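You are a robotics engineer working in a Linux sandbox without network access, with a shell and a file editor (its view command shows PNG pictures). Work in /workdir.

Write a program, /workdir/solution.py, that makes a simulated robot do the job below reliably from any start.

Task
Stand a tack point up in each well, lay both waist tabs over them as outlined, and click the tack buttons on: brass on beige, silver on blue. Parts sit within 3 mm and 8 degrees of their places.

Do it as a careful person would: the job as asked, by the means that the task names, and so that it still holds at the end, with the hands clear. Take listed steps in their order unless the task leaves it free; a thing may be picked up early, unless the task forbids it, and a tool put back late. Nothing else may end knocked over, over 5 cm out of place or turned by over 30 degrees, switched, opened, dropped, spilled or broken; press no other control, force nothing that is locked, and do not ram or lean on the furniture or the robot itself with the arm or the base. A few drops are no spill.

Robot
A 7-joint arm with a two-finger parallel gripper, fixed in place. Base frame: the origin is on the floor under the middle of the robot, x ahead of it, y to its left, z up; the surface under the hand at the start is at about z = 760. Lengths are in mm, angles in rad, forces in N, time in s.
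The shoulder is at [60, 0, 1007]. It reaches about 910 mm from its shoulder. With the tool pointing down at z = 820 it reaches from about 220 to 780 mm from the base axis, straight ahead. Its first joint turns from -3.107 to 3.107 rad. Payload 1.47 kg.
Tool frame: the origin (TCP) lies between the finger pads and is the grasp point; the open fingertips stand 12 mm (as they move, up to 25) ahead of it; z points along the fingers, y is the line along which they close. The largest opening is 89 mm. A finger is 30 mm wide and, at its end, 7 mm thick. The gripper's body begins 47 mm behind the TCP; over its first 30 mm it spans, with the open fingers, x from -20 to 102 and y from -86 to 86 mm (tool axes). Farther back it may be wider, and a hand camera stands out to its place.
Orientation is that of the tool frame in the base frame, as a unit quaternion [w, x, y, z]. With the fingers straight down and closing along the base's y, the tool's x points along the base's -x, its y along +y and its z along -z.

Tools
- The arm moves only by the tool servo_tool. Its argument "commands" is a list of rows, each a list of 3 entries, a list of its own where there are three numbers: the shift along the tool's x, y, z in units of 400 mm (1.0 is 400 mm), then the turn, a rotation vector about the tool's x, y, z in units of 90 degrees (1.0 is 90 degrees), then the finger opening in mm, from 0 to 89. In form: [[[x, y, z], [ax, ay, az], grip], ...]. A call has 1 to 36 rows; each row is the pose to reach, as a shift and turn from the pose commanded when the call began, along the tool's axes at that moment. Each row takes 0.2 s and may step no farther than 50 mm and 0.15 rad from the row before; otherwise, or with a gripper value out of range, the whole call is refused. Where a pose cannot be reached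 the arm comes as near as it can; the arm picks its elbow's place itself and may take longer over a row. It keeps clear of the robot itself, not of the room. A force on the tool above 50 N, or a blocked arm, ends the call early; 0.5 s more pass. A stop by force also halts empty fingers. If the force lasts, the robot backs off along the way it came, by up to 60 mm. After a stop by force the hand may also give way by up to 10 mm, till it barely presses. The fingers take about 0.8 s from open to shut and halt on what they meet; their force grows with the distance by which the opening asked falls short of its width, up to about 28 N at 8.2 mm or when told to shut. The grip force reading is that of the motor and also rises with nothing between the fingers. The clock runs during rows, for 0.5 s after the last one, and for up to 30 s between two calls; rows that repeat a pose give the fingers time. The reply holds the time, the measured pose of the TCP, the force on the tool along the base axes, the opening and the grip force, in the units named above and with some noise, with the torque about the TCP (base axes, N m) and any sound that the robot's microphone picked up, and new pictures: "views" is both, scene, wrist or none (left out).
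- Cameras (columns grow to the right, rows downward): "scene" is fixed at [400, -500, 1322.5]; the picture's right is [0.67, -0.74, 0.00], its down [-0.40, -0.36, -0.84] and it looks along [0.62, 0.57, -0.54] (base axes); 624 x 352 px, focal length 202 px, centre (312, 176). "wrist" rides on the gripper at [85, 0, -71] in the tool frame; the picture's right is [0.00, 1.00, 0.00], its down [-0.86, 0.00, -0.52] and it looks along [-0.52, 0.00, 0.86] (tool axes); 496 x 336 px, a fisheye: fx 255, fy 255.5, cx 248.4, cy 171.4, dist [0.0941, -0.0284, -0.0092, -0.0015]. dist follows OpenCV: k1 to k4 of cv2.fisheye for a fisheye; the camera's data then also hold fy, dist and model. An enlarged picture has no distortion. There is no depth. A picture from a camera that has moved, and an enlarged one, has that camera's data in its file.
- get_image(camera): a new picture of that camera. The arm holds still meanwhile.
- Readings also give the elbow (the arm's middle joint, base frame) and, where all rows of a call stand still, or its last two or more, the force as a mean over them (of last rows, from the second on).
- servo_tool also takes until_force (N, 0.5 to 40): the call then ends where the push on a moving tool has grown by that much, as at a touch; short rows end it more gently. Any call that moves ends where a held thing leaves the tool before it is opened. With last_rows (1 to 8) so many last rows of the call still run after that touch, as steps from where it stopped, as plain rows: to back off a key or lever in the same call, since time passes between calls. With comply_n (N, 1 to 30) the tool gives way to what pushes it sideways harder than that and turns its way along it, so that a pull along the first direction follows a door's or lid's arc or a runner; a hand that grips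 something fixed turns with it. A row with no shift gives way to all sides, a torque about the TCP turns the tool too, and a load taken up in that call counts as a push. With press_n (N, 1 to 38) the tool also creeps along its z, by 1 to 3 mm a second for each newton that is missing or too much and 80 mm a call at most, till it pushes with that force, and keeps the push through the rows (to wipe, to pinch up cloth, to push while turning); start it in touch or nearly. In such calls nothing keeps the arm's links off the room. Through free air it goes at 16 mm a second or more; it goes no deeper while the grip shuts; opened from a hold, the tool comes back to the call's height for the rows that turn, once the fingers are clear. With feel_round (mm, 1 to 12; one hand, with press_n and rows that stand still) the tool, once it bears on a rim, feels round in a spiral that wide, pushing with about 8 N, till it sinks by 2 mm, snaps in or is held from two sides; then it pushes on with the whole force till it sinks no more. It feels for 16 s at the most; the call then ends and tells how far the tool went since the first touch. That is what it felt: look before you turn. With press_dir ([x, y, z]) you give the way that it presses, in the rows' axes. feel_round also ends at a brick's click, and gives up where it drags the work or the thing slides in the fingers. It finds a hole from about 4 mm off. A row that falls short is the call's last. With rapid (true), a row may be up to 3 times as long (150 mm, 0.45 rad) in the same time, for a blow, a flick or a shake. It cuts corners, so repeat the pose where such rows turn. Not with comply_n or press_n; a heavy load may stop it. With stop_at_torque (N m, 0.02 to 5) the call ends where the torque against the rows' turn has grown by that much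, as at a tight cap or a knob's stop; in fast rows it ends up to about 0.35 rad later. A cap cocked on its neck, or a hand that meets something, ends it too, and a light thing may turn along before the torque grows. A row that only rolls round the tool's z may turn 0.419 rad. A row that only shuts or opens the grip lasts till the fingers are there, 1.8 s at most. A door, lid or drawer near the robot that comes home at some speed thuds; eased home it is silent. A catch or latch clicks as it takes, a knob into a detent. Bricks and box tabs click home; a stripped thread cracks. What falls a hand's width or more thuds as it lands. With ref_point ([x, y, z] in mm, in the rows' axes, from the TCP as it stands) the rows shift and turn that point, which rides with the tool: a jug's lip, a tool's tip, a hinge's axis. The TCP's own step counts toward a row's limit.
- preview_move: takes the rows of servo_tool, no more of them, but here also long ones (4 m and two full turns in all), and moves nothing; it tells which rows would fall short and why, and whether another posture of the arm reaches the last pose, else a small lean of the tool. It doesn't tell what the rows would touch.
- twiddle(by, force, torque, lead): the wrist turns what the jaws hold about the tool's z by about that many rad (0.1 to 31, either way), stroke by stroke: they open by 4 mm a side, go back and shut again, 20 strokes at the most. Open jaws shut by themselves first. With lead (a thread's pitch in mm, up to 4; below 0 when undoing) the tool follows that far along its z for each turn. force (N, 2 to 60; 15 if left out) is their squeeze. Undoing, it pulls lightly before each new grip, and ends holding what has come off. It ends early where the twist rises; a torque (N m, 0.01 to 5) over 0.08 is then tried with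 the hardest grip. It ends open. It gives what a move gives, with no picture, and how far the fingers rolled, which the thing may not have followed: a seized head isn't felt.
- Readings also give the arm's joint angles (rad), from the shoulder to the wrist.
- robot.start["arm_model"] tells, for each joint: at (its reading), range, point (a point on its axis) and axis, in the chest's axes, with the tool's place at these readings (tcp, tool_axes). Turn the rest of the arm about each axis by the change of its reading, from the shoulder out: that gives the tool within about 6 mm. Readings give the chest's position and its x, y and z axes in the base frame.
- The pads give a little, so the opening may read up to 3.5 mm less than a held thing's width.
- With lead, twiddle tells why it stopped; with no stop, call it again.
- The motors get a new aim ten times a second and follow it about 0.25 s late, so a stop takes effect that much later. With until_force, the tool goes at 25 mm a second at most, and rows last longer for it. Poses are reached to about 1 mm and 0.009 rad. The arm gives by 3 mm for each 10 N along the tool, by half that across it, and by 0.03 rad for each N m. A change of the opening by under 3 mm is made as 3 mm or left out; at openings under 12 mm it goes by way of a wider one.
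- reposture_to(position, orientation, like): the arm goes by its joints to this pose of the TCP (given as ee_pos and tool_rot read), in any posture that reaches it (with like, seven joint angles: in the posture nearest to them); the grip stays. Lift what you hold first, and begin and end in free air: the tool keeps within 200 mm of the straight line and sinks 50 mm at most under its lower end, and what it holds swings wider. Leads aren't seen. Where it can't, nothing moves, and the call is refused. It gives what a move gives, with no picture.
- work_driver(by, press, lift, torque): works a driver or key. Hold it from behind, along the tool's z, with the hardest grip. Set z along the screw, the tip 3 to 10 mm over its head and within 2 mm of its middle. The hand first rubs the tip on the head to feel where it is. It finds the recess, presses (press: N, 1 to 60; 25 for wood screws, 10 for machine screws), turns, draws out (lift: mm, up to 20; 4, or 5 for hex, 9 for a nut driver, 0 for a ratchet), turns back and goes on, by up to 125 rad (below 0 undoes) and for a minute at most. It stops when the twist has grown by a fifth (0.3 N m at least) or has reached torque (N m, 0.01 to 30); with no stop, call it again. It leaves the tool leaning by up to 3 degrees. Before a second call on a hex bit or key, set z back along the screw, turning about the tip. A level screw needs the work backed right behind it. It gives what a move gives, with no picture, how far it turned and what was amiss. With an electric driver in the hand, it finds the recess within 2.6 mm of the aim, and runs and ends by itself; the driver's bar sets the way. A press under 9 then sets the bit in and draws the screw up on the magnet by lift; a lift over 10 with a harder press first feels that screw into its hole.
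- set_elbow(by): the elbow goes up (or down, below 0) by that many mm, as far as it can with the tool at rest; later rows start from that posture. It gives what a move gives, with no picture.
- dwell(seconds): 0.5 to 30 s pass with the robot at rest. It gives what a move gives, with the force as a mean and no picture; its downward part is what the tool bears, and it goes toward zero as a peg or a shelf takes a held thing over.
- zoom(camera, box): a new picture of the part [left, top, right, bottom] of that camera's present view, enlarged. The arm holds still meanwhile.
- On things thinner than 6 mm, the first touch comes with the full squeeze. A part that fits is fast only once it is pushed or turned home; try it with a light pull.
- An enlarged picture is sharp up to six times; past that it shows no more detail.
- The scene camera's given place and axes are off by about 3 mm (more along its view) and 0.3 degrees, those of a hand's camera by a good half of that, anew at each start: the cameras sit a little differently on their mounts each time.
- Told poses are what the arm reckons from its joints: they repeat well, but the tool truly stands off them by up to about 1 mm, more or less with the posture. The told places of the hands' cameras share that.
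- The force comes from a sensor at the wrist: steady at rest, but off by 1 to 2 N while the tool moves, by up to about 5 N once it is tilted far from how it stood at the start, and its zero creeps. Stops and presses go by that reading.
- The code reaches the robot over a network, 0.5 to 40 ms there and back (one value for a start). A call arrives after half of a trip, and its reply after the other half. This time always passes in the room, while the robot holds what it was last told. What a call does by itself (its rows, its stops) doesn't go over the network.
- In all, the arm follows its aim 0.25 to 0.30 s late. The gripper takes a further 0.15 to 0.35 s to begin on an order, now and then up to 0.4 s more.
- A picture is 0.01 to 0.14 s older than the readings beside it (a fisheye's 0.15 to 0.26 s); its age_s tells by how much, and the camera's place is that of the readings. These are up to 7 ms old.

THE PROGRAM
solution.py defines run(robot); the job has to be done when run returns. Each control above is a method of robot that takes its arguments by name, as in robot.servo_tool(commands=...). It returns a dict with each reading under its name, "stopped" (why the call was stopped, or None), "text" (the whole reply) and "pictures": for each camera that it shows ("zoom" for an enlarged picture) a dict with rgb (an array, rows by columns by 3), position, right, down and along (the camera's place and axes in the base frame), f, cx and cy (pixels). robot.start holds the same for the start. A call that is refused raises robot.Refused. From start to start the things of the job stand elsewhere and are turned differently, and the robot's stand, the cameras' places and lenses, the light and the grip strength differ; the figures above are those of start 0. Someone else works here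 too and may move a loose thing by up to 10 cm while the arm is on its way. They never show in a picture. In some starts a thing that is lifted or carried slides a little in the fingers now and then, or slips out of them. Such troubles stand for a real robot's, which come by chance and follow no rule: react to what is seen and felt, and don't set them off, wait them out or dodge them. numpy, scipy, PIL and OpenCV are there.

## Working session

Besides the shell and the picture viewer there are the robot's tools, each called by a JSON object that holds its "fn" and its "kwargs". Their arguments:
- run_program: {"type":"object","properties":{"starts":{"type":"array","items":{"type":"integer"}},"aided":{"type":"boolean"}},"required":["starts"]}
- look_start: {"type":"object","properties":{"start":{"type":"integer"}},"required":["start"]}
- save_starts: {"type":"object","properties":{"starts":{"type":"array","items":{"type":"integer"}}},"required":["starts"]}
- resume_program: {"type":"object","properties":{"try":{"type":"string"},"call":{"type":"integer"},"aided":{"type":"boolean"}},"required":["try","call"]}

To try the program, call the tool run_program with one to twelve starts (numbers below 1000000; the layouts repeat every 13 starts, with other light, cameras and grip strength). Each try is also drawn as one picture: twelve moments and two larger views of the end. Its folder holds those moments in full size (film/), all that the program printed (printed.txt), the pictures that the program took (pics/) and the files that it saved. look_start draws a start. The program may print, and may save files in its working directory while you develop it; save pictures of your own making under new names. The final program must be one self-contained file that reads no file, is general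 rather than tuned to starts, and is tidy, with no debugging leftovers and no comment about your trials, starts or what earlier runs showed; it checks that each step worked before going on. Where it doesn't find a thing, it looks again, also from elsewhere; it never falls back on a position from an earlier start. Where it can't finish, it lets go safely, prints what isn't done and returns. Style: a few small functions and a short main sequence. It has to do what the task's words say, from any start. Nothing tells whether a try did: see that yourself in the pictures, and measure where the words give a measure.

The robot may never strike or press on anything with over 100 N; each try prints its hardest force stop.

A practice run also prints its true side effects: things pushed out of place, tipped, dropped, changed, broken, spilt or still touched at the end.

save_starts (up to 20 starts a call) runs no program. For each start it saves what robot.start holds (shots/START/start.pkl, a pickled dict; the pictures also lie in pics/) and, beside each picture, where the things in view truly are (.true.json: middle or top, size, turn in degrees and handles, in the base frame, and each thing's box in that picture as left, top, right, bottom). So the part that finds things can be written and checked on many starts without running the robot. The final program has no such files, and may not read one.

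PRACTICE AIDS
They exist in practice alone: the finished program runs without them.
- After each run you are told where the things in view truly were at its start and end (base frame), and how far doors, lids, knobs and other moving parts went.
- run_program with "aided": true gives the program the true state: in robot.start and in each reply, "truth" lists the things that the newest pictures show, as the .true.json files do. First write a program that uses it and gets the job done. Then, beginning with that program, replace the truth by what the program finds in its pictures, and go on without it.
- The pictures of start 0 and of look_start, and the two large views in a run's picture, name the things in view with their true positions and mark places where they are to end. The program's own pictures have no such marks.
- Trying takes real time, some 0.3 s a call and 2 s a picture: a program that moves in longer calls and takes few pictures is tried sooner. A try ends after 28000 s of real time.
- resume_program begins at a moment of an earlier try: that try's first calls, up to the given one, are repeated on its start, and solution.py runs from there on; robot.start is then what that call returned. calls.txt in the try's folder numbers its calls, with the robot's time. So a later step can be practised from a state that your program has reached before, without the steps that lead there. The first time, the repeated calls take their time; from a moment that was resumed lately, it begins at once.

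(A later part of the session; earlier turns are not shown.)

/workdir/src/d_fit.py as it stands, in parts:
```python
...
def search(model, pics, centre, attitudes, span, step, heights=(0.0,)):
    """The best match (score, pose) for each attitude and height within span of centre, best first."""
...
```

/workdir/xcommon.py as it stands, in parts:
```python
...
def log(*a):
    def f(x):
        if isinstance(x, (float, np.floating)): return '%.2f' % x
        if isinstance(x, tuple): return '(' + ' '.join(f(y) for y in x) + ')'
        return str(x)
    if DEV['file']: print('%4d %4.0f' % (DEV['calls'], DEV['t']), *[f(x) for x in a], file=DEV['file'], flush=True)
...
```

{"fn": "run_program", "kwargs": {"starts": [29,28,37,38], "aided": true}}

```text
start 29: the program ran to its end; ended at 1519 s after 958 calls; force stops 0; side effects: none; picture: runs/014_start29/film.png
truly, at the start (base frame, mm): button jig middle [407.0, 403.0, 766.0], turned -50.0 degrees; beige waist tab middle [292.0, 479.0, 774.0], turned 46.0 degrees; copper tack middle [571.0, 164.0, 767.0], turned -116.0 degrees; copper tack middle [529.0, 341.0, 773.0], turned -11.0 degrees; blue waist tab middle [239.0, 528.0, 774.0], turned 46.0 degrees; copper tack middle [670.0, 286.0, 767.0], turned -35.0 degrees; copper tack middle [329.0, 287.0, 767.0], turned -29.0 degrees; copper tack middle [657.0, 342.0, 770.0], turned -170.0 degrees; brass tack button middle [572.0, 381.0, 765.0], turned -117.0 degrees; brass tack button middle [619.0, 329.0, 765.0], turned -166.0 degrees; brass tack button middle [380.0, 242.0, 765.0], turned -111.0 degrees; silver tack button middle [620.0, 221.0, 765.0], turned 126.0 degrees; silver tack button middle [412.0, 172.0, 765.0], turned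 -134.0 degrees; silver tack button middle [533.0, 419.0, 765.0], turned 124.0 degrees; green button board middle [520.0, 259.0, 763.0], turned -45.0 degrees; pencil middle [649.0, 366.0, 764.0], turned -51.0 degrees
truly, at the end (base frame, mm): button jig middle [408.0, 404.0, 766.0], turned -50.0 degrees; beige waist tab middle [381.0, 380.0, 775.0], turned -50.0 degrees; blue waist tab middle [434.0, 423.0, 775.0], turned -49.0 degrees; brass tack button middle [373.0, 391.0, 783.0], turned 151.0 degrees; brass tack button middle [347.0, 421.0, 783.0], turned 53.0 degrees; brass tack button middle [408.0, 350.0, 783.0], turned -81.0 degrees; silver tack button middle [461.0, 393.0, 783.0], turned 26.0 degrees; silver tack button middle [425.0, 434.0, 783.0], turned 178.0 degrees; silver tack button middle [399.0, 465.0, 783.0], turned 35.0 degrees; green button board middle [520.0, 259.0, 763.0], turned -45.0 degrees; denim patch middle [456.0, 552.0, 763.0], its own corners [[404.0, 537.0, 761.0], [467.0, 508.0, 761.0], [507.0, 566.0, 761.0], [445.0, 594.0, 761.0]], 100% lying open; twill facing strip middle [562.0, 529.0, 763.0], its own corners [[464.0, 488.0, 761.0], [502.0, 446.0, 761.0], [656.0, 574.0, 766.0], [619.0, 616.0, 761.0]], 100% lying open; pencil middle [649.0, 366.0, 764.0], turned -51.0 degrees; tab rest middle [263.0, 501.0, 766.0], turned -44.0 degrees; empty bobbin middle [514.0, 634.0, 770.0], turned -45.0 degrees; black bobbin middle [549.0, 624.0, 770.0], turned -45.0 degrees

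start 28: the program ran to its end; ended at 1042 s after 651 calls; force stops 0; side effects: none; picture: runs/014_start28/film.png
truly, at the start (base frame, mm): button jig middle [337.0, 563.0, 766.0], turned -40.0 degrees; beige waist tab middle [196.0, 620.0, 774.0], turned 47.0 degrees; blue waist tab middle [143.0, 669.0, 774.0], turned 47.0 degrees; brass tack button middle [250.0, 445.0, 765.0], turned -69.0 degrees; brass tack button middle [313.0, 441.0, 765.0], turned 140.0 degrees; silver tack button middle [384.0, 291.0, 765.0], turned -55.0 degrees; tab rest middle [167.0, 641.0, 766.0], turned -43.0 degrees
truly, at the end (base frame, mm): button jig middle [337.0, 563.0, 766.0], turned -40.0 degrees; beige waist tab middle [196.0, 622.0, 774.0], turned 47.0 degrees; copper tack middle [390.0, 563.0, 778.0], turned 22.0 degrees; copper tack middle [293.0, 368.0, 764.0], turned -121.0 degrees; copper tack middle [275.0, 570.0, 778.0], turned 29.0 degrees; blue waist tab middle [143.0, 669.0, 774.0], turned 48.0 degrees; copper tack middle [319.0, 622.0, 778.0], turned -119.0 degrees; copper tack middle [349.0, 597.0, 778.0], turned -16.0 degrees; copper tack middle [305.0, 544.0, 778.0], turned -112.0 degrees; brass tack button middle [250.0, 445.0, 765.0], turned -69.0 degrees; brass tack button middle [313.0, 441.0, 765.0], turned 140.0 degrees; brass tack button middle [539.0, 484.0, 765.0], turned 169.0 degrees; silver tack button middle [458.0, 584.0, 765.0], turned -75.0 degrees; silver tack button middle [636.0, 487.0, 765.0], turned 125.0 degrees; silver tack button middle [384.0, 291.0, 765.0], turned -55.0 degrees; green button board middle [450.0, 400.0, 763.0], turned -45.0 degrees
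truly, parts that move: sliders drawer slides from 0 (shut) to 110 (open) mm: 0 at the start, 0 to 0 on the way, 0 at the end; spares drawer slides from 0 (shut) to 110 (open) mm: 0 at the start, 0 to 0 on the way, 0 at the end
Stopped: a tack could not be taken up. Not done: the beige tab, the blue tab, brass button 1, brass button 2, brass button 3, silver button 1, silver button 2, silver button 3.

start 37: the program ran to its end; ended at 1222 s after 800 calls; force stops 0; side effects: none; picture: runs/014_start37/film.png
truly, at the start (base frame, mm): button jig middle [198.0, 473.0, 766.0], turned -3.0 degrees; beige waist tab middle [53.0, 449.0, 774.0], turned 98.0 degrees; blue waist tab middle [-18.0, 438.0, 774.0], turned 98.0 degrees; brass tack button middle [318.0, 597.0, 765.0], turned -99.0 degrees; brass tack button middle [480.0, 519.0, 765.0], turned 146.0 degrees; brass tack button middle [345.0, 362.0, 771.0], turned 153.0 degrees; silver tack button middle [364.0, 604.0, 769.0], turned 3.0 degrees; silver tack button middle [182.0, 347.0, 765.0], turned 56.0 degrees; silver tack button middle [328.0, 556.0, 769.0], turned -3.0 degrees; tab rest middle [18.0, 440.0, 766.0], turned 8.0 degrees; denim patch middle [133.0, 613.0, 763.0], its own corners [[106.0, 565.0, 761.0], [171.0, 590.0, 761.0], [158.0, 659.0, 761.0], [94.0, 635.0, 761.0]], 100% lying open; twill pocket piece middle [4.0, 646.0, 761.0], its own corners [[-62.0, 573.0, 761.0], [64.0, 578.0, 761.0], [68.0, 714.0, 761.0], [-59.0, 709.0, 761.0]], 100% lying open; empty bobbin middle [115.0, 712.0, 770.0], turned 0.0 degrees; twill facing strip middle [223.0, 672.0, 763.0], its own corners [[183.0, 573.0, 761.0], [240.0, 570.0, 761.0], [258.0, 770.0, 766.0], [202.0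, 773.0, 761.0]], 100% lying open; bobbin dish middle [130.0, 720.0, 769.0], turned 0.0 degrees; black bobbin middle [147.0, 730.0, 770.0], turned 0.0 degrees
truly, at the end (base frame, mm): button jig middle [198.0, 473.0, 766.0], turned -3.0 degrees; beige waist tab middle [53.0, 448.0, 774.0], turned 98.0 degrees; copper tack middle [315.0, 472.0, 770.0], turned -107.0 degrees; copper tack middle [262.0, 348.0, 767.0], turned 59.0 degrees; copper tack middle [145.0, 441.0, 778.0], turned 158.0 degrees; blue waist tab middle [-18.0, 440.0, 774.0], turned 99.0 degrees; copper tack middle [184.0, 439.0, 778.0], turned -34.0 degrees; copper tack middle [148.0, 510.0, 778.0], turned -158.0 degrees; copper tack middle [188.0, 507.0, 778.0], turned -78.0 degrees; brass tack button middle [318.0, 597.0, 765.0], turned -99.0 degrees; brass tack button middle [480.0, 519.0, 765.0], turned 146.0 degrees; brass tack button middle [345.0, 362.0, 771.0], turned 153.0 degrees; silver tack button middle [364.0, 604.0, 769.0], turned 3.0 degrees; silver tack button middle [182.0, 347.0, 765.0], turned 56.0 degrees; silver tack button middle [328.0, 556.0, 769.0], turned -3.0 degrees; tab rest middle [19.0, 441.0, 766.0], turned 9.0 degrees
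Stopped: the beige tab would not go over its tacks. Not done: the beige tab, the blue tab, brass button 1, brass button 2, brass button 3, silver button 1, silver button 2, silver button 3.

start 38: the program ran to its end; ended at 1832 s after 1113 calls; force stops 0; side effects: none; picture: runs/014_start38/film.png
truly, at the start (base frame, mm): button jig middle [259.0, 464.0, 766.0], turned 131.0 degrees; beige waist tab middle [180.0, 595.0, 774.0], turned 29.0 degrees; copper tack middle [307.0, 557.0, 767.0], turned 127.0 degrees; copper tack middle [362.0, 237.0, 767.0], turned 23.0 degrees; copper tack middle [304.0, 315.0, 767.0], turned -57.0 degrees; blue waist tab middle [145.0, 658.0, 774.0], turned 29.0 degrees; copper tack middle [458.0, 351.0, 773.0], turned 41.0 degrees; copper tack middle [425.0, 237.0, 767.0], turned 166.0 degrees; copper tack middle [323.0, 281.0, 767.0], turned -46.0 degrees; brass tack button middle [392.0, 212.0, 765.0], turned 139.0 degrees; brass tack button middle [390.0, 349.0, 771.0], turned -37.0 degrees; brass tack button middle [505.0, 467.0, 765.0], turned 114.0 degrees; silver tack button middle [413.0, 529.0, 765.0], turned 32.0 degrees; silver tack button middle [559.0, 439.0, 768.0], turned 101.0 degrees; silver tack button middle [337.0, 346.0, 771.0], turned -91.0 degrees; green button board middle [414.0, 365.0, 763.0], turned -45.0 degrees
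truly, at the end (base frame, mm): button jig middle [247.0, 463.0, 766.0], turned 132.0 degrees; beige waist tab middle [271.0, 488.0, 777.0], turned 132.0 degrees; blue waist tab middle [221.0, 440.0, 775.0], turned 133.0 degrees; copper tack middle [194.0, 471.0, 777.0], turned -155.0 degrees; brass tack button middle [244.0, 517.0, 783.0], turned 52.0 degrees; brass tack button middle [306.0, 449.0, 786.0], turned -115.0 degrees; brass tack button middle [218.0, 480.0, 778.0], turned -59.0 degrees; silver tack button middle [230.0, 431.0, 783.0], turned -57.0 degrees; silver tack button middle [191.0, 466.0, 785.0], turned -47.0 degrees; silver tack button middle [257.0, 402.0, 783.0], turned 150.0 degrees; tab rest middle [159.0, 625.0, 766.0], turned -61.0 degrees; green button board middle [414.0, 365.0, 763.0], turned -45.0 degrees; denim patch middle [350.0, 658.0, 763.0], its own corners [[298.0, 643.0, 761.0], [361.0, 614.0, 761.0], [401.0, 672.0, 761.0], [339.0, 700.0, 761.0]], 100% lying open; twill facing strip middle [456.0, 635.0, 763.0], its own corners [[357.0, 594.0, 761.0], [396.0, 552.0, 761.0], [550.0, 680.0, 766.0], [513.0, 722.0, 761.0]], 100% lying open; twill pocket piece middle [283.0, 772.0, 761.0], its own corners [[185.0, 767.0, 761.0], [277.0, 681.0, 761.0], [376.0, 775.0, 761.0], [283.0, 862.0, 761.0]], 100% lying open; pencil middle [545.0, 474.0, 764.0], turned -51.0 degrees
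truly, parts that move: sliders drawer slides from 0 (shut) to 110 (open) mm: 0 at the start, 0 to 0 on the way, 0 at the end; spares drawer slides from 0 (shut) to 110 (open) mm: 0 at the start, 0 to 0 on the way, 0 at the end; thimbles drawer slides from 0 (shut) to 110 (open) mm: 0 at the start, 0 to 0 on the way, 0 at the end; pins drawer slides from 0 (shut) to 110 (open) mm: 0 at the start, 0 to 0 on the way, 0 at the end
Stopped: the hand could not be brought over the jig. Not done: silver button 3.
```

```bash
cd /workdir; grep -n -A200 "the beige tab" runs/014_start37/log.txt | grep -v "jigpic\|tab guess\|lag\|lower" | head -40 | cut -c1-170; echo; grep -A200 "the beige tab" runs/014_start28/log.txt | grep -v "jigpic\|tab guess\|lag" | head -42 | cut -c1-170
```

```text
76: 182  287 ===== the beige tab
77- 186  293 tabs beige (0.49 [ 54.04 437.21] [0.28 0.37]) (0.66 [196.84 438.61] [0.14 0.13]) (0.50 [210.84 438.61] [0.15 0.15]) (0.49 [181.44 440.01] [0.14 0.09]) (0.87 
78- 196  306 tab 0.91 0.70 [ 53.75 446.69 776.12] [98.07 -0.18  0.88] T:beige [-0.8  2.3 -2.1] tilt 0 yaw 98.0
79- 202  314 tab near 0.97 0.69 [ 53.41 446.38 776.12] [98.1  -0.18  0.88] T:beige [-0.4  2.6 -0.1] tilt 0 yaw 98.0
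81- 210  328 jig 0.56 0.43 [-0.28 -0.15] 0.04
83- 211  328 upright 15 -inf 0.33 [0.94 0.3  0.  ] T:none #24
84- 212  328 upright 15 -inf 0.38 [0.32 0.61 0.  ] T:none #25
85- 213  328 upright 15 -inf 0.51 [-0.35  0.42  0.  ] T:none #26
87- 214  328 tab in hand 0.61 [ 3.28 -0.3  19.19] [ 4.28  0.96 18.16] [-1.43  0.23  0.  ] T:beige [ 1.7 -0.4  0.5] tilt 1 yaw -3.0
90- 229  354 jig 0.98 0.70 [ 0.02 -0.18] 0.04
92- 230  354 upright 15 -inf 0.51 [-0.    0.37  0.  ] T:none #29
93- 233  357 jig 0.98 0.69 [ 0.01 -0.15] -0.04
95- 234  357 upright 15 -inf 0.50 [0.07 0.4  0.  ] T:none #31
96- 244  368 identify 0.46 0.42 tack [184.8  438.8  777.73] 3.05 [0.11 0.13] T:none
97- 245  368 grasp 0.85 0.00 pitch 0.00 alpha 0.00 roll 2.19 [11.  -0.  23.1]
98- 251  384 near 0.35 [-0.58 -0.13  0.  ] T:none
100- 254  390 shut 0.00 [-0.1, 0.5, 0.0]
101- 257  395 picked None
102- 267  409 identify 0.47 0.43 tack [185.55 438.51 777.55] 13.19 [0.09 0.12] T:none
103- 268  409 grasp 1.36 0.52 pitch 13.19 alpha 0.00 roll -1.28 [-11.    0.   23.1]
104- 274  422 near 0.33 [-1.11 -0.16  0.  ] T:none
105- 276  425 picked None
106- 286  438 identify 0.47 0.41 tack [185.24 438.26 777.24] 14.79 [0.1  0.12] T:none
107- 287  438 grasp 1.50 0.46 pitch -11.43 alpha 0.00 roll 1.18 [11.   0.  23.1]
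108- 293  452 near 0.29 [-0.83  0.35  0.  ] T:none
109- 295  455 picked None
110- 305  468 identify 0.46 0.41 tack [184.79 438.72 777.66] 3.10 [0.11 0.13] T:none
111- 306  468 grasp 1.05 0.00 pitch 0.00 alpha 0.00 roll 0.25 [11.  -0.  23.1]
112- 312  482 near 0.36 [0.42 0.03 0.  ] T:none
114- 315  488 shut 0.00 [-0.3, 0.7, 0.1]
115- 318  493 picked None
116- 328  505 identify 0.47 0.42 tack [185.62 439.05 776.64] 15.78 [0.09 0.11] T:none
117- 329  505 grasp 1.50 0.54 pitch 15.78 alpha 0.00 roll -2.39 [-11.   -0.   23.1]
118- 335  519 near 0.34 [-0.81 -0.06  0.  ] T:none
119- 337  522 picked None
120- 347  536 identify 0.45 0.42 tack [185.24 438.09 777.03] 15.63 [0.1  0.12] T:none
121- 348  536 grasp 2.08 0.88 pitch 12.10 alpha 0.00 roll -0.66 [-11.    0.   23.1]
122- 354  550 near 0.38 [-0.34  0.17  0.  ] T:none
124- 357  556 shut 0.00 [-0.2, 1.2, -0.1]
125- 360  561 picked None

 300  461 ===== the beige tab
 304  466 tabs beige (0.46 [324.83 529.33] [0.23 0.17]) (0.68 [313.63 539.13] [0.23 0.18]) (0.78 [357.03 592.33] [0.15 0.06]) (0.81 [193.23 621.73] [0.28 0.34])
 314  480 tab 0.89 0.65 [194.91 619.28 776.38] [47.44  1.1   1.14] T:beige [ 1.1  0.7 -2.4] tilt 0 yaw 47.0
 320  488 tab near 0.96 0.65 [195.09 619.43 776.38] [47.41  1.1   1.14] T:beige [ 0.9  0.6 -0.4] tilt 0 yaw 47.0
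 322  494   lower [0.21 0.11 0.07] [-0.2, 0.3, -0.5] 
 328  503 jig 0.54 0.42 [-0.31  0.45] -0.01
 329  503 upright 15 -inf 0.81 [-0.19  0.49  0.  ] T:copper [ 1.  -0.3  0.7] tilt 0 #32
 330  503 upright 15 -inf 0.89 [-1.07  0.19  0.  ] T:copper [ 0.2 -0.8  0.7] tilt 0 #33
 331  503 upright 15 -inf 0.49 [-0.05  0.3   0.  ] T:none #34
 332  503 tab in hand 0.57 [ 3.25 -0.11 18.84] [ 2.3   0.18 19.05] [-2.15  0.19 -0.21] T:beige [2.1 0.  0.2] tilt 1 yaw -39.0
 340  520   lower [0.28 0.36 0.3 ] [0.1, 0.1, 0.3] stopped in row 19: the force on the tool changed by as much 
 347  528 jig 0.98 0.63 [ 0.52 -0.61] -0.01
 348  528 upright 15 -inf 0.43 [0.07 0.35 0.  ] T:none #37
 358  542 identify 0.48 0.37 tack [345.76 510.04 777.42] 12.04 [0.27 0.14] T:none
 359  542 grasp 1.16 0.18 pitch -11.87 alpha 0.00 roll -2.55 [11.   0.  23.1]
 365  557 near 0.32 [1.05 0.63 0.  ] T:none
 367  560 picked None
 377  575 identify 0.47 0.35 tack [345.58 509.89 777.28] 14.10 [0.27 0.14] T:none
 378  575 grasp 1.46 0.52 pitch 14.10 alpha 0.00 roll 0.43 [-11.    0.   23.1]
 384  588 near 0.33 [ 1.08 -0.02  0.  ] T:none
 386  591 picked None
 396  604 identify 0.47 0.37 tack [346.05 509.6  776.77] 13.96 [0.27 0.14] T:none
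 397  604 grasp 1.82 0.54 pitch -7.09 alpha 0.00 roll 2.62 [11.   0.  23.1]
 403  619 near 0.32 [0.96 0.84 0.  ] T:none
 405  622 picked None
 415  636 identify 0.48 0.37 tack [345.92 509.8  777.05] 14.06 [0.26 0.14] T:none
 416  636 grasp 1.75 0.44 pitch -10.86 alpha 0.00 roll -1.80 [11.   0.  23.1]
 422  650 near 0.30 [0.85 0.24 0.  ] T:none
 424  653 picked None
 434  666 identify 0.48 0.36 tack [346.44 509.97 776.7 ] 12.84 [0.27 0.14] T:none
 435  666 grasp 1.92 0.73 pitch 11.17 alpha 0.00 roll 1.17 [-11.    0.   23.1]
 441  680 near 0.36 [-0.44  0.36  0.  ] T:none
 443  686   lower [0.67 0.08 0.56] [0.8, 0.3, 0.2] 
 444  687 shut 0.00 [0.5, 0.4, -0.5]
 447  692 picked None
 457  707 identify 0.47 0.37 tack [345.98 509.7  776.96] 13.14 [0.27 0.14] T:none
 458  707 grasp 1.96 0.86 pitch 8.53 alpha 0.00 roll -0.37 [-11.    0.   23.1]
 464  720 near 0.33 [0.36 0.   0.  ] T:none
 466  722 picked None
 476  737 identify 0.47 0.36 tack [345.72 509.94 777.51] 12.97 [0.26 0.14] T:none
 477  737 grasp 2.35 0.56 pitch -2.29 alpha 0.00 roll -1.16 [11.   0.  23.1]
 483  750 near 0.35 [ 0.94 -0.02  0.  ] T:none
```

```bash
cd /workdir; cat > stats.py <<'E'
import sys,re,glob,numpy as np,collections
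np.set_printoptions(suppress=True,precision=2,linewidth=200)
S=collections.defaultdict(list)
for pat in sys.argv[1:]:
  for f in sorted(glob.glob(f'runs/{pat}*/log.txt')):
    for l in open(f):
        w=l.split()[2:]; T=re.search(r'T:(\w+)',l); T=T.group(1) if T else '?'
        nums=lambda s:[float(x) for x in re.findall(r'-?\d+\.?\d*',s)]
        if w[0]=='upright':
            near = T not in('none','beige','blue') 
            S[f'upright h{w[1]} f{w[2]} '+('true' if near else 'none')].append(float(w[3]))
        elif w[0]=='near': S['near '+T].append(float(w[1]))
        elif w[0]=='identify':
            tilt=re.search(r'tilt (\d+)',l); 
            S['identify '+T+(' tilted' if tilt and int(tilt.group(1))>5 else '')].append(max(float(w[1]),float(w[2])))
        elif w[0]=='jig' and w[1]!='anew': S['jig'].append(float(w[1]))
        elif w[0] in('tack','button','tab') and w[1]=='put': S[w[0]+' put'].append(float(w[2]))
        elif w[0]=='lag': v=nums(l.split('lag')[1]); S['lag'].append(np.hypot(*v[:2])); S['after lag'].append(np.hypot(*v[3:5]))
        elif w[0]=='press' and w[-2]=='1' or w[0]=='press' and ' 1 ' in l[-12:]: S['click at'].append(float(w[1]))
for k in sorted(S):
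    v=np.sort(S[k]); print(f'{k:28s} n={len(v):3d}', v if len(v)<12 else f'{v[:4]} med {np.median(v):.2f} {v[-4:]}')
E
python3 stats.py 014; grep -h "identify" runs/014*/log.txt | grep -v "tilt 0\|T:none" | cut -c1-150; grep -h "identify" runs/014*/log.txt | grep "tilt 0" | grep copper | awk '{print $4}' | sort | head -3;  grep -h "identify" runs/014*/log.txt | grep "T:copper" | sed 's/.*\[\([^]]*\)\] T.*/\1/' | sort -n | head -5
```

```text
after lag                    n= 53 [0.13 0.13 0.17 0.2 ] med 0.43 [0.82 0.92 0.93 1.15]
button put                   n= 13 [0.24 0.28 0.37 1.03] med 1.41 [2.48 2.67 6.55 9.95]
click at                     n= 11 [15. 15. 22. 22. 22. 22. 22. 22. 22. 22. 30.]
identify brass               n= 15 [0.78 0.79 0.79 0.82] med 0.86 [0.89 0.89 0.91 0.91]
identify brass tilted        n=  1 [0.77]
identify copper              n= 23 [0.18 0.72 0.73 0.74] med 0.81 [0.84 0.84 0.87 0.87]
identify copper tilted       n=  7 [0.41 0.47 0.61 0.69 0.81 0.84 0.84]
identify none                n= 35 [0.11 0.18 0.18 0.19] med 0.47 [0.48 0.48 0.48 0.49]
identify silver              n= 10 [0.71 0.73 0.73 0.77 0.78 0.82 0.83 0.85 0.85 0.87]
identify silver tilted       n=  5 [0.58 0.67 0.68 0.71 0.71]
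jig                          n=106 [0.53 0.53 0.54 0.54] med 0.87 [0.99 0.99 0.99 0.99]
lag                          n= 53 [0.1  0.12 0.13 0.16] med 0.39 [0.68 0.72 0.74 0.74]
near brass                   n=  6 [0.87 0.88 0.88 0.88 0.89 0.89]
near copper                  n= 28 [0.62 0.68 0.75 0.8 ] med 0.84 [0.88 0.89 0.92 0.92]
near none                    n= 25 [0.1  0.29 0.3  0.31] med 0.35 [0.4  0.4  0.4  0.48]
near silver                  n=  9 [0.68 0.72 0.74 0.79 0.82 0.83 0.84 0.89 0.9 ]
tack put                     n= 23 [-1.09 -0.75 -0.01  0.08] med 0.51 [2.63 2.65 3.27 3.93]
upright h11 f-inf true       n= 26 [0.13 0.3  0.4  0.61] med 0.82 [0.89 0.91 0.92 0.92]
upright h15 f-inf none       n= 46 [0.32 0.33 0.33 0.33] med 0.47 [0.52 0.52 0.52 0.53]
upright h15 f-inf true       n= 51 [0.6  0.6  0.6  0.64] med 0.84 [0.9 0.9 0.9 0.9]
upright h15 f2.50 true       n= 11 [0.87 0.87 0.89 0.89 0.9  0.91 0.92 0.92 0.92 0.93 0.94]
upright h8 f-inf true        n= 25 [0.7  0.71 0.75 0.75] med 0.88 [0.91 0.92 0.93 0.95]
 263  403 identify 0.41 0.21 tack [301.98 363.72 770.19] 62.35 [0.8  0.63] T:copper [-9.   4.3 -6.2] tilt 116
 177  285 identify 0.84 0.45 tack [410.65 349.71 778.89] 16.28 [1.14 0.5 ] T:copper [-0.6  0.3  0.1] tilt 16
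 218  343 identify 0.69 0.26 tack [683.58 299.54 764.33] 117.71 [1.23 0.62] T:copper [-0.6 -0.5 -0.3] tilt 115
 407  654 identify 0.61 0.23 tack [657.35 342.29 769.35] 43.48 [1.36 0.61] T:copper [-0.4 -0.3  0.7] tilt 45
 109  176 identify 0.84 0.48 tack [147.85 507.5  779.3 ] 16.63 [1.38 0.65] T:copper [ 0.1  0.5 -0.3] tilt 17
 389  643 identify 0.81 0.24 tack [399.8  387.76 769.75] 116.97 [0.83 0.57] T:copper [ 0.2 -1.8  0.3] tilt 116
 427  705 identify 0.47 0.23 tack [381.67 527.34 765.99] 117.75 [0.69 0.3 ] T:copper [ 2.3 -1.3 -2. ] tilt 116
 734 1194 identify 0.46 0.71 silver button [558.56 440.53 767.22] 48.45 [0.27 0.17] T:silver [ 0.4 -1.5  0.8] tilt 52
 907 1504 identify 0.44 0.67 silver button [558.58 440.29 767.04] 47.52 [0.27 0.17] T:silver [ 0.4 -1.3  1. ] tilt 52
 950 1572 identify 0.47 0.71 silver button [202.68 487.08 783.22] 18.94 [0.11 0.07] T:silver [ 0.3 -1.1  0.8] tilt 25
 972 1611 identify 0.57 0.77 brass button [218.58 480.78 780.53] 29.81 [0.86 1.27] T:brass [ 0.4 -0.8 -0.5] tilt 23
 982 1627 identify 0.40 0.78 brass button [307.12 449.68 784.35] 0.52 [0.75 1.25] T:brass [-1.1 -0.7  1.6] tilt 1
1053 1754 identify 0.34 0.58 silver button [202.38 486.48 783.22] 14.47 [0.12 0.08] T:silver [ 0.6 -0.5  0.8] tilt 24
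1089 1807 identify 0.46 0.68 silver button [190.96 465.13 785.18] 49.54 [0.25 0.14] T:silver [ 0.  -1.1 -0.2] tilt 52
0.16
0.72
0.73
0.12 0.25
0.69 0.3 
0.8  0.63
0.83 0.57
1.1  0.68
```

```bash
cd /workdir; cat > show.sh <<'E'
#!/bin/sh
# show.sh run from to
awk -v a=$2 -v b=$3 '$1>=a && $1<=b' runs/$1/log.txt | grep -v "jigpic\|tab guess\|  lag\|colours" | sed 's/stopped in row [0-9]*: the force on the tool changed.*/TOUCH/; s/; the commanded pose is now the measured one//; s/  */ /g; s/\[ /[/g' | cut -c1-150
E
chmod +x show.sh; grep -n "=====" runs/014_start38/log.txt | cut -c1-60 | tr '\n' ';'; echo; grep -h "stopped\|heard: [^s]\|anew" runs/014_start38/log.txt runs/014_start29/log.txt | cut -c1-130
```

```text
4:  43   83 ===== tack 1 of the beige row;37: 138  248 ===== tack 2 of the beige row;57: 179  309 ===== tack 3 of the beige row;78: 221  372 ===== tack 1 of the blue row;98: 262  438 ===== tack 2 of the blue row;119: 304  497 ===== tack 3 of the blue row;173: 493  818 ===== the beige tab;193: 540  884 ===== the blue tab;213: 587  950 ===== brass button 1;241: 660 1071 ===== brass button 2;263: 704 1151 ===== brass button 3;295: 810 1346 ===== silver button 1;316: 853 1417 ===== silver button 2;338: 897 1490 ===== silver button 3;
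  90  175   stopped servo_tool stopped in row 4: the held thing left the tool; the commanded pose is now the measured one [-0.2, -
 130  240   lower [ 0.76  0.1  -0.01] [0.2, -0.4, 0.5] stopped in row 9: the force on the tool changed by as much a
 171  301   lower [0.2  0.01 1.8 ] [-0.5, -0.2, 0.5] stopped in row 7: the force on the tool changed by as much a
 213  363   lower [ 0.55 -0.2   0.12] [0.1, -0.5, 0.1] stopped in row 9: the force on the tool changed by as much a
 254  429   lower [0.62 0.14 0.08] [-0.2, -0.3, 0.5] stopped in row 8: the force on the tool changed by as much a
 296  489   lower [ 0.36 -0.09  0.18] [-0.3, -0.4, 0.5] stopped in row 9: the force on the tool changed by as much a
 413  684   lower [0.21 0.05 6.3 ] [0.0, 0.0, 0.2] stopped in row 11: the force on the tool changed by as much 
 451  752   lower [0.47 0.38 2.17] [-0.8, -1.5, 0.8] stopped in row 15: the force on the tool changed by as much 
 485  810   lower [0.36 0.02 0.51] [-0.6, -0.6, 1.0] stopped in row 8: the force on the tool changed by as much a
 533  878   lower [-0.35  0.04  1.2 ] [-0.1, -1.0, 0.8] stopped in row 18: the force on the tool changed by as much 
 580  944   lower [-0.49  0.19  1.8 ] [-0.3, 0.2, 1.1] stopped in row 15: the force on the tool changed by as much 
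 647 1048   lower [-0.15  0.63  0.37] [-0.7, -0.6, 1.6] stopped in row 15: the force on the tool changed by as much 
 841 1396   lower [1.23 1.08 2.48] [-0.7, -0.8, 1.8] stopped in row 14: the force on the tool changed by as much 
 884 1467   lower [0.1  0.35 1.79] [-0.5, -0.7, 1.7] stopped in row 14: the force on the tool changed by as much 
 920 1536    heard: pop
 925 1541 jig anew 0.64 [244.92 462.83 773.06   2.28   0.     0.  ]
 935 1554   lower [0.15 0.66 6.55] [0.2, -0.6, 0.7] stopped in row 10: the force on the tool changed by as much 
 959 1593   lower [0.15 0.27 2.63] [-0.1, -0.4, 1.2] stopped in row 15: the force on the tool changed by as much 
1074 1789   lower [0.16 0.69 9.95] [-0.6, 0.1, 0.9] stopped in row 7: the force on the tool changed by as much a
1102 1832    heard: thud
  77  134   lower [0.43 0.41 2.65] [-0.2, 0.1, 0.7] stopped in row 5: the force on the tool changed by as much a
 118  197   lower [-0.25 -0.1   2.38] [0.1, -0.1, 0.2] stopped in row 6: the force on the tool changed by as much a
 159  264   lower [-0.24  0.64  3.27] [0.1, -0.3, 0.6] stopped in row 6: the force on the tool changed by as much a
 196  318   lower [0.15 0.36 2.6 ] [-0.6, -0.4, 0.3] stopped in row 7: the force on the tool changed by as much a
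 238  386   lower [0.35 0.08 2.07] [-0.4, -0.6, 0.1] stopped in row 15: the force on the tool changed by as much 
 272  440   lower [0.01 0.15 0.35] [-0.3, -1.2, 0.2] stopped in row 8: the force on the tool changed by as much a
 314  498   lower [0.28 0.2  2.63] [0.2, -0.7, -0.1] stopped in row 7: the force on the tool changed by as much a
 426  693   lower [-0.4   0.58  1.3 ] [0.2, -0.5, 0.1] stopped in row 8: the force on the tool changed by as much a
 474  758   lower [0.38 0.26 3.74] [0.7, -0.7, -0.5] stopped in row 15: the force on the tool changed by as much 
 485  776   lower [0.08 0.29 6.51] [1.0, -0.4, -0.2] stopped in row 13: the force on the tool changed by as much 
 529  836   lower [0.42 0.23 2.47] [0.5, -0.8, 0.1] stopped in row 17: the force on the tool changed by as much 
 576  901   lower [0.5  0.48 4.39] [1.3, -0.6, 0.1] stopped in row 15: the force on the tool changed by as much 
 587  922   lower [0.29 0.22 2.52] [0.6, -1.1, -0.1] stopped in row 16: the force on the tool changed by as much 
 631  984   lower [ 0.47  0.3  12.03] [0.5, -0.7, 0.6] stopped in row 8: the force on the tool changed by as much a
 642 1006   lower [ 0.06  0.21 -0.14] [0.9, -1.4, -0.3] stopped in row 19: the force on the tool changed by as much 
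 686 1068   lower [0.43 0.03 2.45] [1.1, -1.0, -0.5] stopped in row 16: the force on the tool changed by as much 
 712 1108   lower [0.32 0.09 1.95] [0.6, -1.1, -0.8] stopped in row 16: the force on the tool changed by as much 
 725 1129   lower [0.89 0.77 2.67] [1.0, -0.5, -0.2] stopped in row 13: the force on the tool changed by as much 
 769 1201   lower [0.51 0.45 1.32] [0.6, -0.8, -0.3] stopped in row 15: the force on the tool changed by as much 
 813 1270   lower [0.74 0.52 1.27] [1.1, -1.3, 0.3] stopped in row 16: the force on the tool changed by as much 
 857 1344   lower [0.87 0.37 1.41] [0.9, -0.7, -0.2] stopped in row 15: the force on the tool changed by as much 
 901 1419   lower [0.55 0.59 1.03] [0.2, -1.0, 0.2] stopped in row 16: the force on the tool changed by as much 
 945 1497   lower [0.8  0.53 2.18] [-0.1, -0.8, 1.0] stopped in row 15: the force on the tool changed by as much 
```

```bash
cd /workdir; ./show.sh 014_start38 895 1113 | head -64; ./show.sh 014_start38 645 705 | grep "put\|press\|touch\|upright 11"
```

```text
 897 1490 ===== silver button 3
 897 1490 try silver button 0.60
 907 1504 identify 0.44 0.67 silver button [558.58 440.29 767.04] 47.52 [0.27 0.17] T:silver [0.4 -1.3 1. ] tilt 52
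 908 1504 grasp 2.73 1.08 pitch 45.74 alpha 0.00 roll -0.03 [-12.6 -0.58 24.71]
 914 1523 near 0.68 [0.45 0.05 0. ] T:silver [-0. -1.3 1. ] tilt 52
 916 1528 lower [0.1 0.39 0.3 ] [0.0, -0.7, 0.6] 
 917 1530 shut 18.30 [0.3, -0.7, 0.8]
 919 1534 picked (18.30 T:silver [0.1 -1.2 0.4] tilt 52)
 920 1536 heard: pop
 922 1538 jig 0.58 0.39 [-9.2 -1.92] 1.89
 925 1541 jig anew 0.64 [244.92 462.83 773.06 2.28 0. 0. ]
 929 1546 jig 0.82 0.71 [0.51 -0.27] -0.08
 930 1546 upright 8 -inf 0.88 [-0.14 -0.19 0. ] T:copper [0.3 -1.4 -4.1] tilt 0 #73
 931 1546 upright 11 -inf 0.40 [3.65 3.84 0. ] T:silver [6.3 4.9 3.5] tilt 73 #74
 931 1546 in hand [-13.09 -0.39 24.7 ] [-13.09 -0. 24.7 ]
 935 1554 lower [0.15 0.66 6.55] [0.2, -0.6, 0.7] TOUCH
 936 1555 button put 6.55 0
 940 1560 upright 11 -inf 0.13 [2.73 -2.66 0. ] T:copper [0.5 -1.2 -6.6] tilt 0 #75
 950 1572 identify 0.47 0.71 silver button [202.68 487.08 783.22] 18.94 [0.11 0.07] T:silver [0.3 -1.1 0.8] tilt 25
 951 1572 grasp 0.90 0.17 pitch 18.94 alpha 0.00 roll 1.87 [-0.08 -0. 23.39]
 957 1588 near 0.74 [-0.08 0.11 0. ] T:silver [0.4 -1.2 0.8] tilt 25
 959 1593 lower [0.15 0.27 2.63] [-0.1, -0.4, 1.2] TOUCH
 962 1597 picked None
 972 1611 identify 0.57 0.77 brass button [218.58 480.78 780.53] 29.81 [0.86 1.27] T:brass [0.4 -0.8 -0.5] tilt 23
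 972 1611 try silver button 0.65
 982 1627 identify 0.40 0.78 brass button [307.12 449.68 784.35] 0.52 [0.75 1.25] T:brass [-1.1 -0.7 1.6] tilt 1
 982 1627 try silver button 0.62
 992 1641 identify 0.16 0.18 silver button [289.68 478.12 776.03] 91.42 [0.12 0.25] T:copper [-9.7 -1.1 1. ] tilt 0
 992 1641 try silver button 0.53
1002 1657 identify 0.20 0.19 tack [504.34 595.45 774.09] 121.86 [0.56 0.24] T:none
1002 1657 try silver button 0.49
1012 1672 identify 0.11 0.10 tack [93.2 266.01 762.49] 119.76 [-0.04 0.01] T:none
1033 1721 survey 256
1033 1721 try silver button 0.77
1043 1740 identify 0.38 0.73 silver button [229.96 431.78 781.97] 3.95 [0.14 0.1 ] T:silver [0. -0.8 1. ] tilt 0
1043 1740 try silver button 0.75
1053 1754 identify 0.34 0.58 silver button [202.38 486.48 783.22] 14.47 [0.12 0.08] T:silver [0.6 -0.5 0.8] tilt 24
1054 1754 grasp 1.60 0.62 pitch -2.57 alpha 0.00 roll -1.89 [0.08 0.48 25.02]
1060 1766 near 0.72 [0.56 0.35 0. ] T:silver [0.1 -0.8 0.8] tilt 24
1062 1772 lower [-0.5 0.52 0.63] [0.1, -0.2, -0.1] 
1063 1774 shut 18.80 [-2.1, -2.0, 4.9]
1065 1776 picked (18.80 T:silver [0.2 -0.8 -1. ] tilt 22)
1068 1781 jig 0.84 0.71 [-0.05 0.2 ] 0.02
1069 1781 upright 8 -inf 0.88 [-0.06 -0.18 0. ] T:copper [0.4 -1.6 -4.1] tilt 0 #77
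1070 1781 upright 11 -inf 0.61 [1.87 3.54 0. ] T:silver [0.5 -0.4 -0.6] tilt 20 #78
1070 1781 in hand [-0.39 0.14 25.79] [3.37 -1.25 25.8 ]
1074 1789 lower [0.16 0.69 9.95] [-0.6, 0.1, 0.9] TOUCH
1075 1790 button put 9.95 0
1079 1795 upright 11 -inf 0.30 [1.44 -2.92 0. ] T:copper [0.5 -1.4 -6.6] tilt 0 #79
1089 1807 identify 0.46 0.68 silver button [190.96 465.13 785.18] 49.54 [0.25 0.14] T:silver [0. -1.1 -0.2] tilt 52
1090 1807 grasp 1.89 0.60 pitch 49.54 alpha 0.00 roll 0.13 [-11. 0. 23.15]
1096 1820 near 0.79 [-0.14 0.23 0. ] T:silver [0.2 -1.4 -0.2] tilt 52
1098 1825 lower [0.08 0.38 0.33] [-0.1, -0.1, 0.4] 
1099 1827 shut 18.80 [-0.1, -0.2, 0.2]
1101 1830 picked (18.80 T:silver [-0.5 -1.3 -0.5] tilt 52)
1101 1830 REFUSED reposture_to it found no way there; nothing moved
1101 1830 REFUSED reposture_to it found no way there; nothing moved
1101 1830 REFUSED reposture_to it found no way there; nothing moved
1101 1830 REFUSED reposture_to it found no way there; nothing moved
1102 1832 heard: thud
1102 1832 end
 648 1049 button put 0.37 0
 652 1054 upright 11 -inf 0.92 [-0.18 0.42 0. ] T:brass [0.3 -0.7 0.4] tilt 0 #54
 655 1061 touch [-0.34 0.65 1.38]
 656 1064 press 15 [-1.8, -2.7, 14.5] [-0.84 1.25 0.08] 0 None
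 657 1067 press 22 [-2.4, -3.2, 21.8] [-1.14 0.65 -0.52] 1 None
 687 1117 upright 11 -inf 0.81 [-0.03 0.79 0. ] T:brass [0. 0.1 0.8] tilt 0 #57
 692 1128 button put 0.28 0
 696 1133 upright 11 -inf 0.92 [0.31 0.82 0. ] T:brass [-0.1 -0.5 0.4] tilt 0 #58
 699 1140 touch [-0.46 0.54 1.38]
 700 1143 press 15 [-2.7, -2.6, 14.5] [-0.56 0.84 0.48] 0 None
 701 1146 press 22 [-1.4, -2.0, 22.3] [-0.66 0.64 -0.42] 1 None
```

```bash
cd /workdir; ./show.sh 014_start29 0 330 | grep -v "try\|=====\|jig\|shut\|15 -inf.*none\|grasp" | head -44; grep -c "left the tool" runs/014*/log.txt;  sed -n '917,922p' runs/014_start38/calls.txt
```

```text
 0 0 start None
 22 39 cal [-0.54 -2.04 1.5 ] [0.01 -0.29 0.27] [408.39 403.87 773.13 5.41] 0.10 773.14
 47 83 survey 364
 57 100 identify 0.80 0.44 tack [529.97 341.27 774.07] 0.54 [1.32 0.58] T:copper [-1. -0.3 -1.1] tilt 0
 64 112 near 0.86 [-0.1 0.21 0. ] T:copper [-0.9 -0.5 -1.1] tilt 0
 66 117 lower [0.06 0.05 -0.07] [-0.1, -0.1, -0.1] 
 69 122 picked (3.90 T:copper [0. 0.8 -1.1] tilt 0)
 73 127 upright 15 2.50 0.92 [2.3 0.67 0. ] T:copper [0.6 -0.1 -1.6] tilt 0 #4
 73 127 in hand [11.02 -0.15 23.01] [13.23 0.81 23.01]
 77 134 lower [0.43 0.41 2.65] [-0.2, 0.1, 0.7] TOUCH
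 78 135 tack put 2.65
 85 143 upright 15 -inf 0.88 [0.31 -0.34 0. ] T:copper [-0.5 -0.2 0.4] tilt 0 #6
 99 158 identify 0.82 0.26 tack [572.17 164.52 768.01] 0.67 [1.24 0.58] T:copper [-1.2 -0.5 -1. ] tilt 0
 106 175 near 0.87 [0.18 0.04 0. ] T:copper [-1.3 -0.6 -1. ] tilt 0
 108 180 lower [-0.64 -0.1 -0.21] [-0.2, -0.2, 0.2] 
 111 185 picked (3.90 T:copper [-0.8 -0.5 -0.1] tilt 0)
 114 189 in hand [-11.02 0.66 22.89] [-11.02 0. 22.89]
 118 197 lower [-0.25 -0.1 2.38] [0.1, -0.1, 0.2] TOUCH
 119 198 tack put 2.38
 126 205 upright 15 -inf 0.86 [0.61 -0.14 0. ] T:copper [-0.6 -0. 0.4] tilt 0 #11
 140 221 identify 0.72 0.26 tack [671.05 286.58 767.88] 1.19 [1.36 0.65] T:copper [-1.1 -0.6 -0.9] tilt 0
 147 240 near 0.83 [0.22 -0.36 0. ] T:copper [-1.3 -0.2 -0.9] tilt 0
 149 246 lower [-0.27 0.27 -0.58] [-0.2, -0.3, 0.1] 
 152 251 picked (3.90 T:copper [-1. -0.1 -0.6] tilt 0)
 155 256 in hand [-11.31 -0.25 22.5 ] [-11.31 -0. 22.5 ]
 159 264 lower [-0.24 0.64 3.27] [0.1, -0.3, 0.6] TOUCH
 160 265 tack put 3.27
 167 272 upright 15 -inf 0.73 [1.99 1.16 0. ] T:copper [0.6 0.7 1.4] tilt 16 #16
 177 285 identify 0.84 0.45 tack [410.65 349.71 778.89] 16.28 [1.14 0.5 ] T:copper [-0.6 0.3 0.1] tilt 16
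 184 297 near 0.87 [-0.44 0.3 0. ] T:copper [-0.2 -0. 0.1] tilt 16
 186 302 lower [0.04 -0. 0.16] [-0.2, -0.7, 0.2] 
 189 307 picked (3.90 T:copper [0.1 -1.1 0.2] tilt 17)
 192 310 in hand [-11.02 -0.03 23.27] [-11.02 -0. 23.27]
 196 318 lower [0.15 0.36 2.6 ] [-0.6, -0.4, 0.3] TOUCH
 197 319 tack put 2.60
 204 326 upright 15 -inf 0.85 [0.62 -0.05 0. ] T:copper [-0.8 -0.5 0.4] tilt 0 #19
 218 343 identify 0.69 0.26 tack [683.58 299.54 764.33] 117.71 [1.23 0.62] T:copper [-0.6 -0.5 -0.3] tilt 115
 222 349 spot [283.05 379.83 760. ] 45.22
 228 364 near 0.81 [0.16 -0.02 0. ] T:copper [-0.7 -0.5 -0.3] tilt 115
 230 369 lower [0.24 0.31 0.19] [0.2, -1.0, 0.2] 
 233 375 picked (14.00 T:copper [-0.9 -1.2 0.3] tilt 116)
 238 386 lower [0.35 0.08 2.07] [-0.4, -0.6, 0.1] TOUCH
 239 388 set down [0.35 0.08 3.17] roll 0.32 14.00 T:copper [-0. -0.8 4.3] tilt 56
 252 405 identify 0.83 0.30 tack [298.98 388.03 768.02] 0.29 [1.28 0.58] T:copper [-1. -0. -0.] tilt 0
runs/014_start28/log.txt:1
runs/014_start29/log.txt:0
runs/014_start37/log.txt:0
runs/014_start38/log.txt:1
917 1530.0 s servo_tool
918 1531.9 s servo_tool
919 1533.7 s servo_tool
920 1536.0 s reposture_to
921 1537.5 s dwell
922 1537.5 s zoom
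```

```bash
cd /workdir; ./show.sh 014_start29 440 670 | grep "tab\|upright\|lower" | grep -v "tabs\|f-inf" | sed 's/T:copper.*//' | head -50; grep -h "tab guess" runs/014*/log.txt | awk '{print $NF}' | tr '\n' ' '
```

```text
 448 721 tab 0.90 0.66 [291.47 478.1 775.57] [46.13 0.54 0.6 ] T:beige [0.5 0.9 -1.6] tilt 0 yaw 46.0
 454 729 tab near 0.96 0.72 [291.51 477.77 775.57] [46.08 0.54 0.6 ] T:beige [0.5 1.2 0.4] tilt 0 yaw 46.0
 456 734 lower [-0.28 0.23 0.67] [0.3, -1.0, -0.3] 
 463 743 upright 15 -inf 0.78 [-0.27 0.08 0. ] 
 464 743 upright 15 -inf 0.78 [0.21 0.15 0. ] 
 465 743 upright 15 -inf 0.82 [0.43 -0.06 0. ] 
 466 743 tab in hand 0.65 [3.48 0.39 19.43] [3.3 -0.17 17.23] [-0.81 0.17 0.28] T:beige [1.2 0.4 0.2] tilt 1 yaw -50.0
 474 758 lower [0.38 0.26 3.74] [0.7, -0.7, -0.5] TOUCH
 485 776 lower [0.08 0.29 6.51] [1.0, -0.4, -0.2] TOUCH
 503 799 tab 0.90 0.67 [292.16 478.1 775.67] [45.88 0.54 0.57] T:beige [-0.2 0.9 -1.7] tilt 0 yaw 46.0
 509 807 tab near 0.96 0.72 [291.98 477.77 775.67] [45.85 0.54 0.57] T:beige [0. 1.2 0.3] tilt 0 yaw 46.0
 511 812 lower [0.17 0.12 -0.32] [0.3, -1.0, -0.2] 
 518 821 upright 15 -inf 0.78 [-0.17 0.34 0. ] 
 519 821 upright 15 -inf 0.84 [-0.01 0.6 0. ] 
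 520 821 upright 15 -inf 0.84 [-0.01 0.62 0. ] 
 521 821 tab in hand 0.66 [3.27 -0.06 18.44] [3.52 -0.13 18.29] [-0.83 0.21 0.58] T:beige [1. 0.2 -0.3] tilt 1 yaw -50.0
 529 836 lower [0.42 0.23 2.47] [0.5, -0.8, 0.1] TOUCH
 534 842 upright 8 -inf 0.70 [0.07 -0.03 0. ] 
 535 842 upright 8 -inf 0.80 [0.28 0.28 0. ] 
 536 842 upright 8 -inf 0.87 [0.11 0.33 0. ] 
 536 842 ===== the blue tab
 550 862 tab 0.90 0.67 [239.12 527.8 775.91] [46.15 0.21 0.13] T:blue [-0.1 0.2 -1.9] tilt 0 yaw 47.0
 556 872 tab near 0.97 0.75 [238.98 527.25 775.91] [46.1 0.21 0.13] T:blue [0. 0.8 0.1] tilt 0 yaw 47.0
 558 878 lower [0.3 0.64 0.24] [0.7, -1.0, -0.7] 
 565 887 upright 15 -inf 0.82 [-0.15 0.82 0. ] 
 566 887 upright 15 -inf 0.83 [0.32 0.48 0. ] 
 567 887 upright 15 -inf 0.64 [1.42 1.14 0. ] 
 568 887 tab in hand 0.72 [2.79 0.29 19. ] [2.91 -0.43 19.09] [-0.16 -0.1 0.33] T:blue [1.7 0.4 -0.1] tilt 0 yaw -50.0
 576 901 lower [0.5 0.48 4.39] [1.3, -0.6, 0.1] TOUCH
 587 922 lower [0.29 0.22 2.52] [0.6, -1.1, -0.1] TOUCH
 605 947 tab 0.93 0.68 [239.9 526.86 775.53] [45.81 0.25 0.25] T:blue [0.1 0.1 -1.5] tilt 0 yaw 46.0
 611 957 tab near 0.97 0.73 [239.95 526.41 775.53] [45.73 0.25 0.25] T:blue [0. 0.6 0.5] tilt 0 yaw 46.0
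 613 962 lower [-0.19 0.08 0.01] [0.9, -1.2, -0.1] 
 620 972 upright 15 -inf 0.83 [0.17 0.95 0. ] 
 621 972 upright 15 -inf 0.84 [0.44 0.49 0. ] 
 622 972 upright 15 -inf 0.60 [1.48 1.25 0. ] 
 623 972 tab in hand 0.73 [3.55 0.22 18.77] [3.74 -0.53 18.65] [-0.46 -0.08 0.34] T:blue [0.8 0.9 -0.4] tilt 1 yaw -50.0
 631 984 lower [0.47 0.3 12.03] [0.5, -0.7, 0.6] TOUCH
 642 1006 lower [0.06 0.21 -0.14] [0.9, -1.4, -0.3] TOUCH
 660 1029 tab 0.91 0.67 [239.95 527.04 775.74] [45.76 0.24 0.23] T:blue [0. 1. -1.7] tilt 0 yaw 46.0
 666 1039 tab near 0.97 0.76 [240. 526.96 775.74] [45.68 0.24 0.23] T:blue [0. 1. 0.3] tilt 0 yaw 46.0
 668 1045 lower [-0.13 0.12 -0.2 ] [0.7, -1.3, -1.1] 
#35 #41 #46 #54 #59 #64 #27 #39 #46 #53 #60 #67 #39 #47 
```

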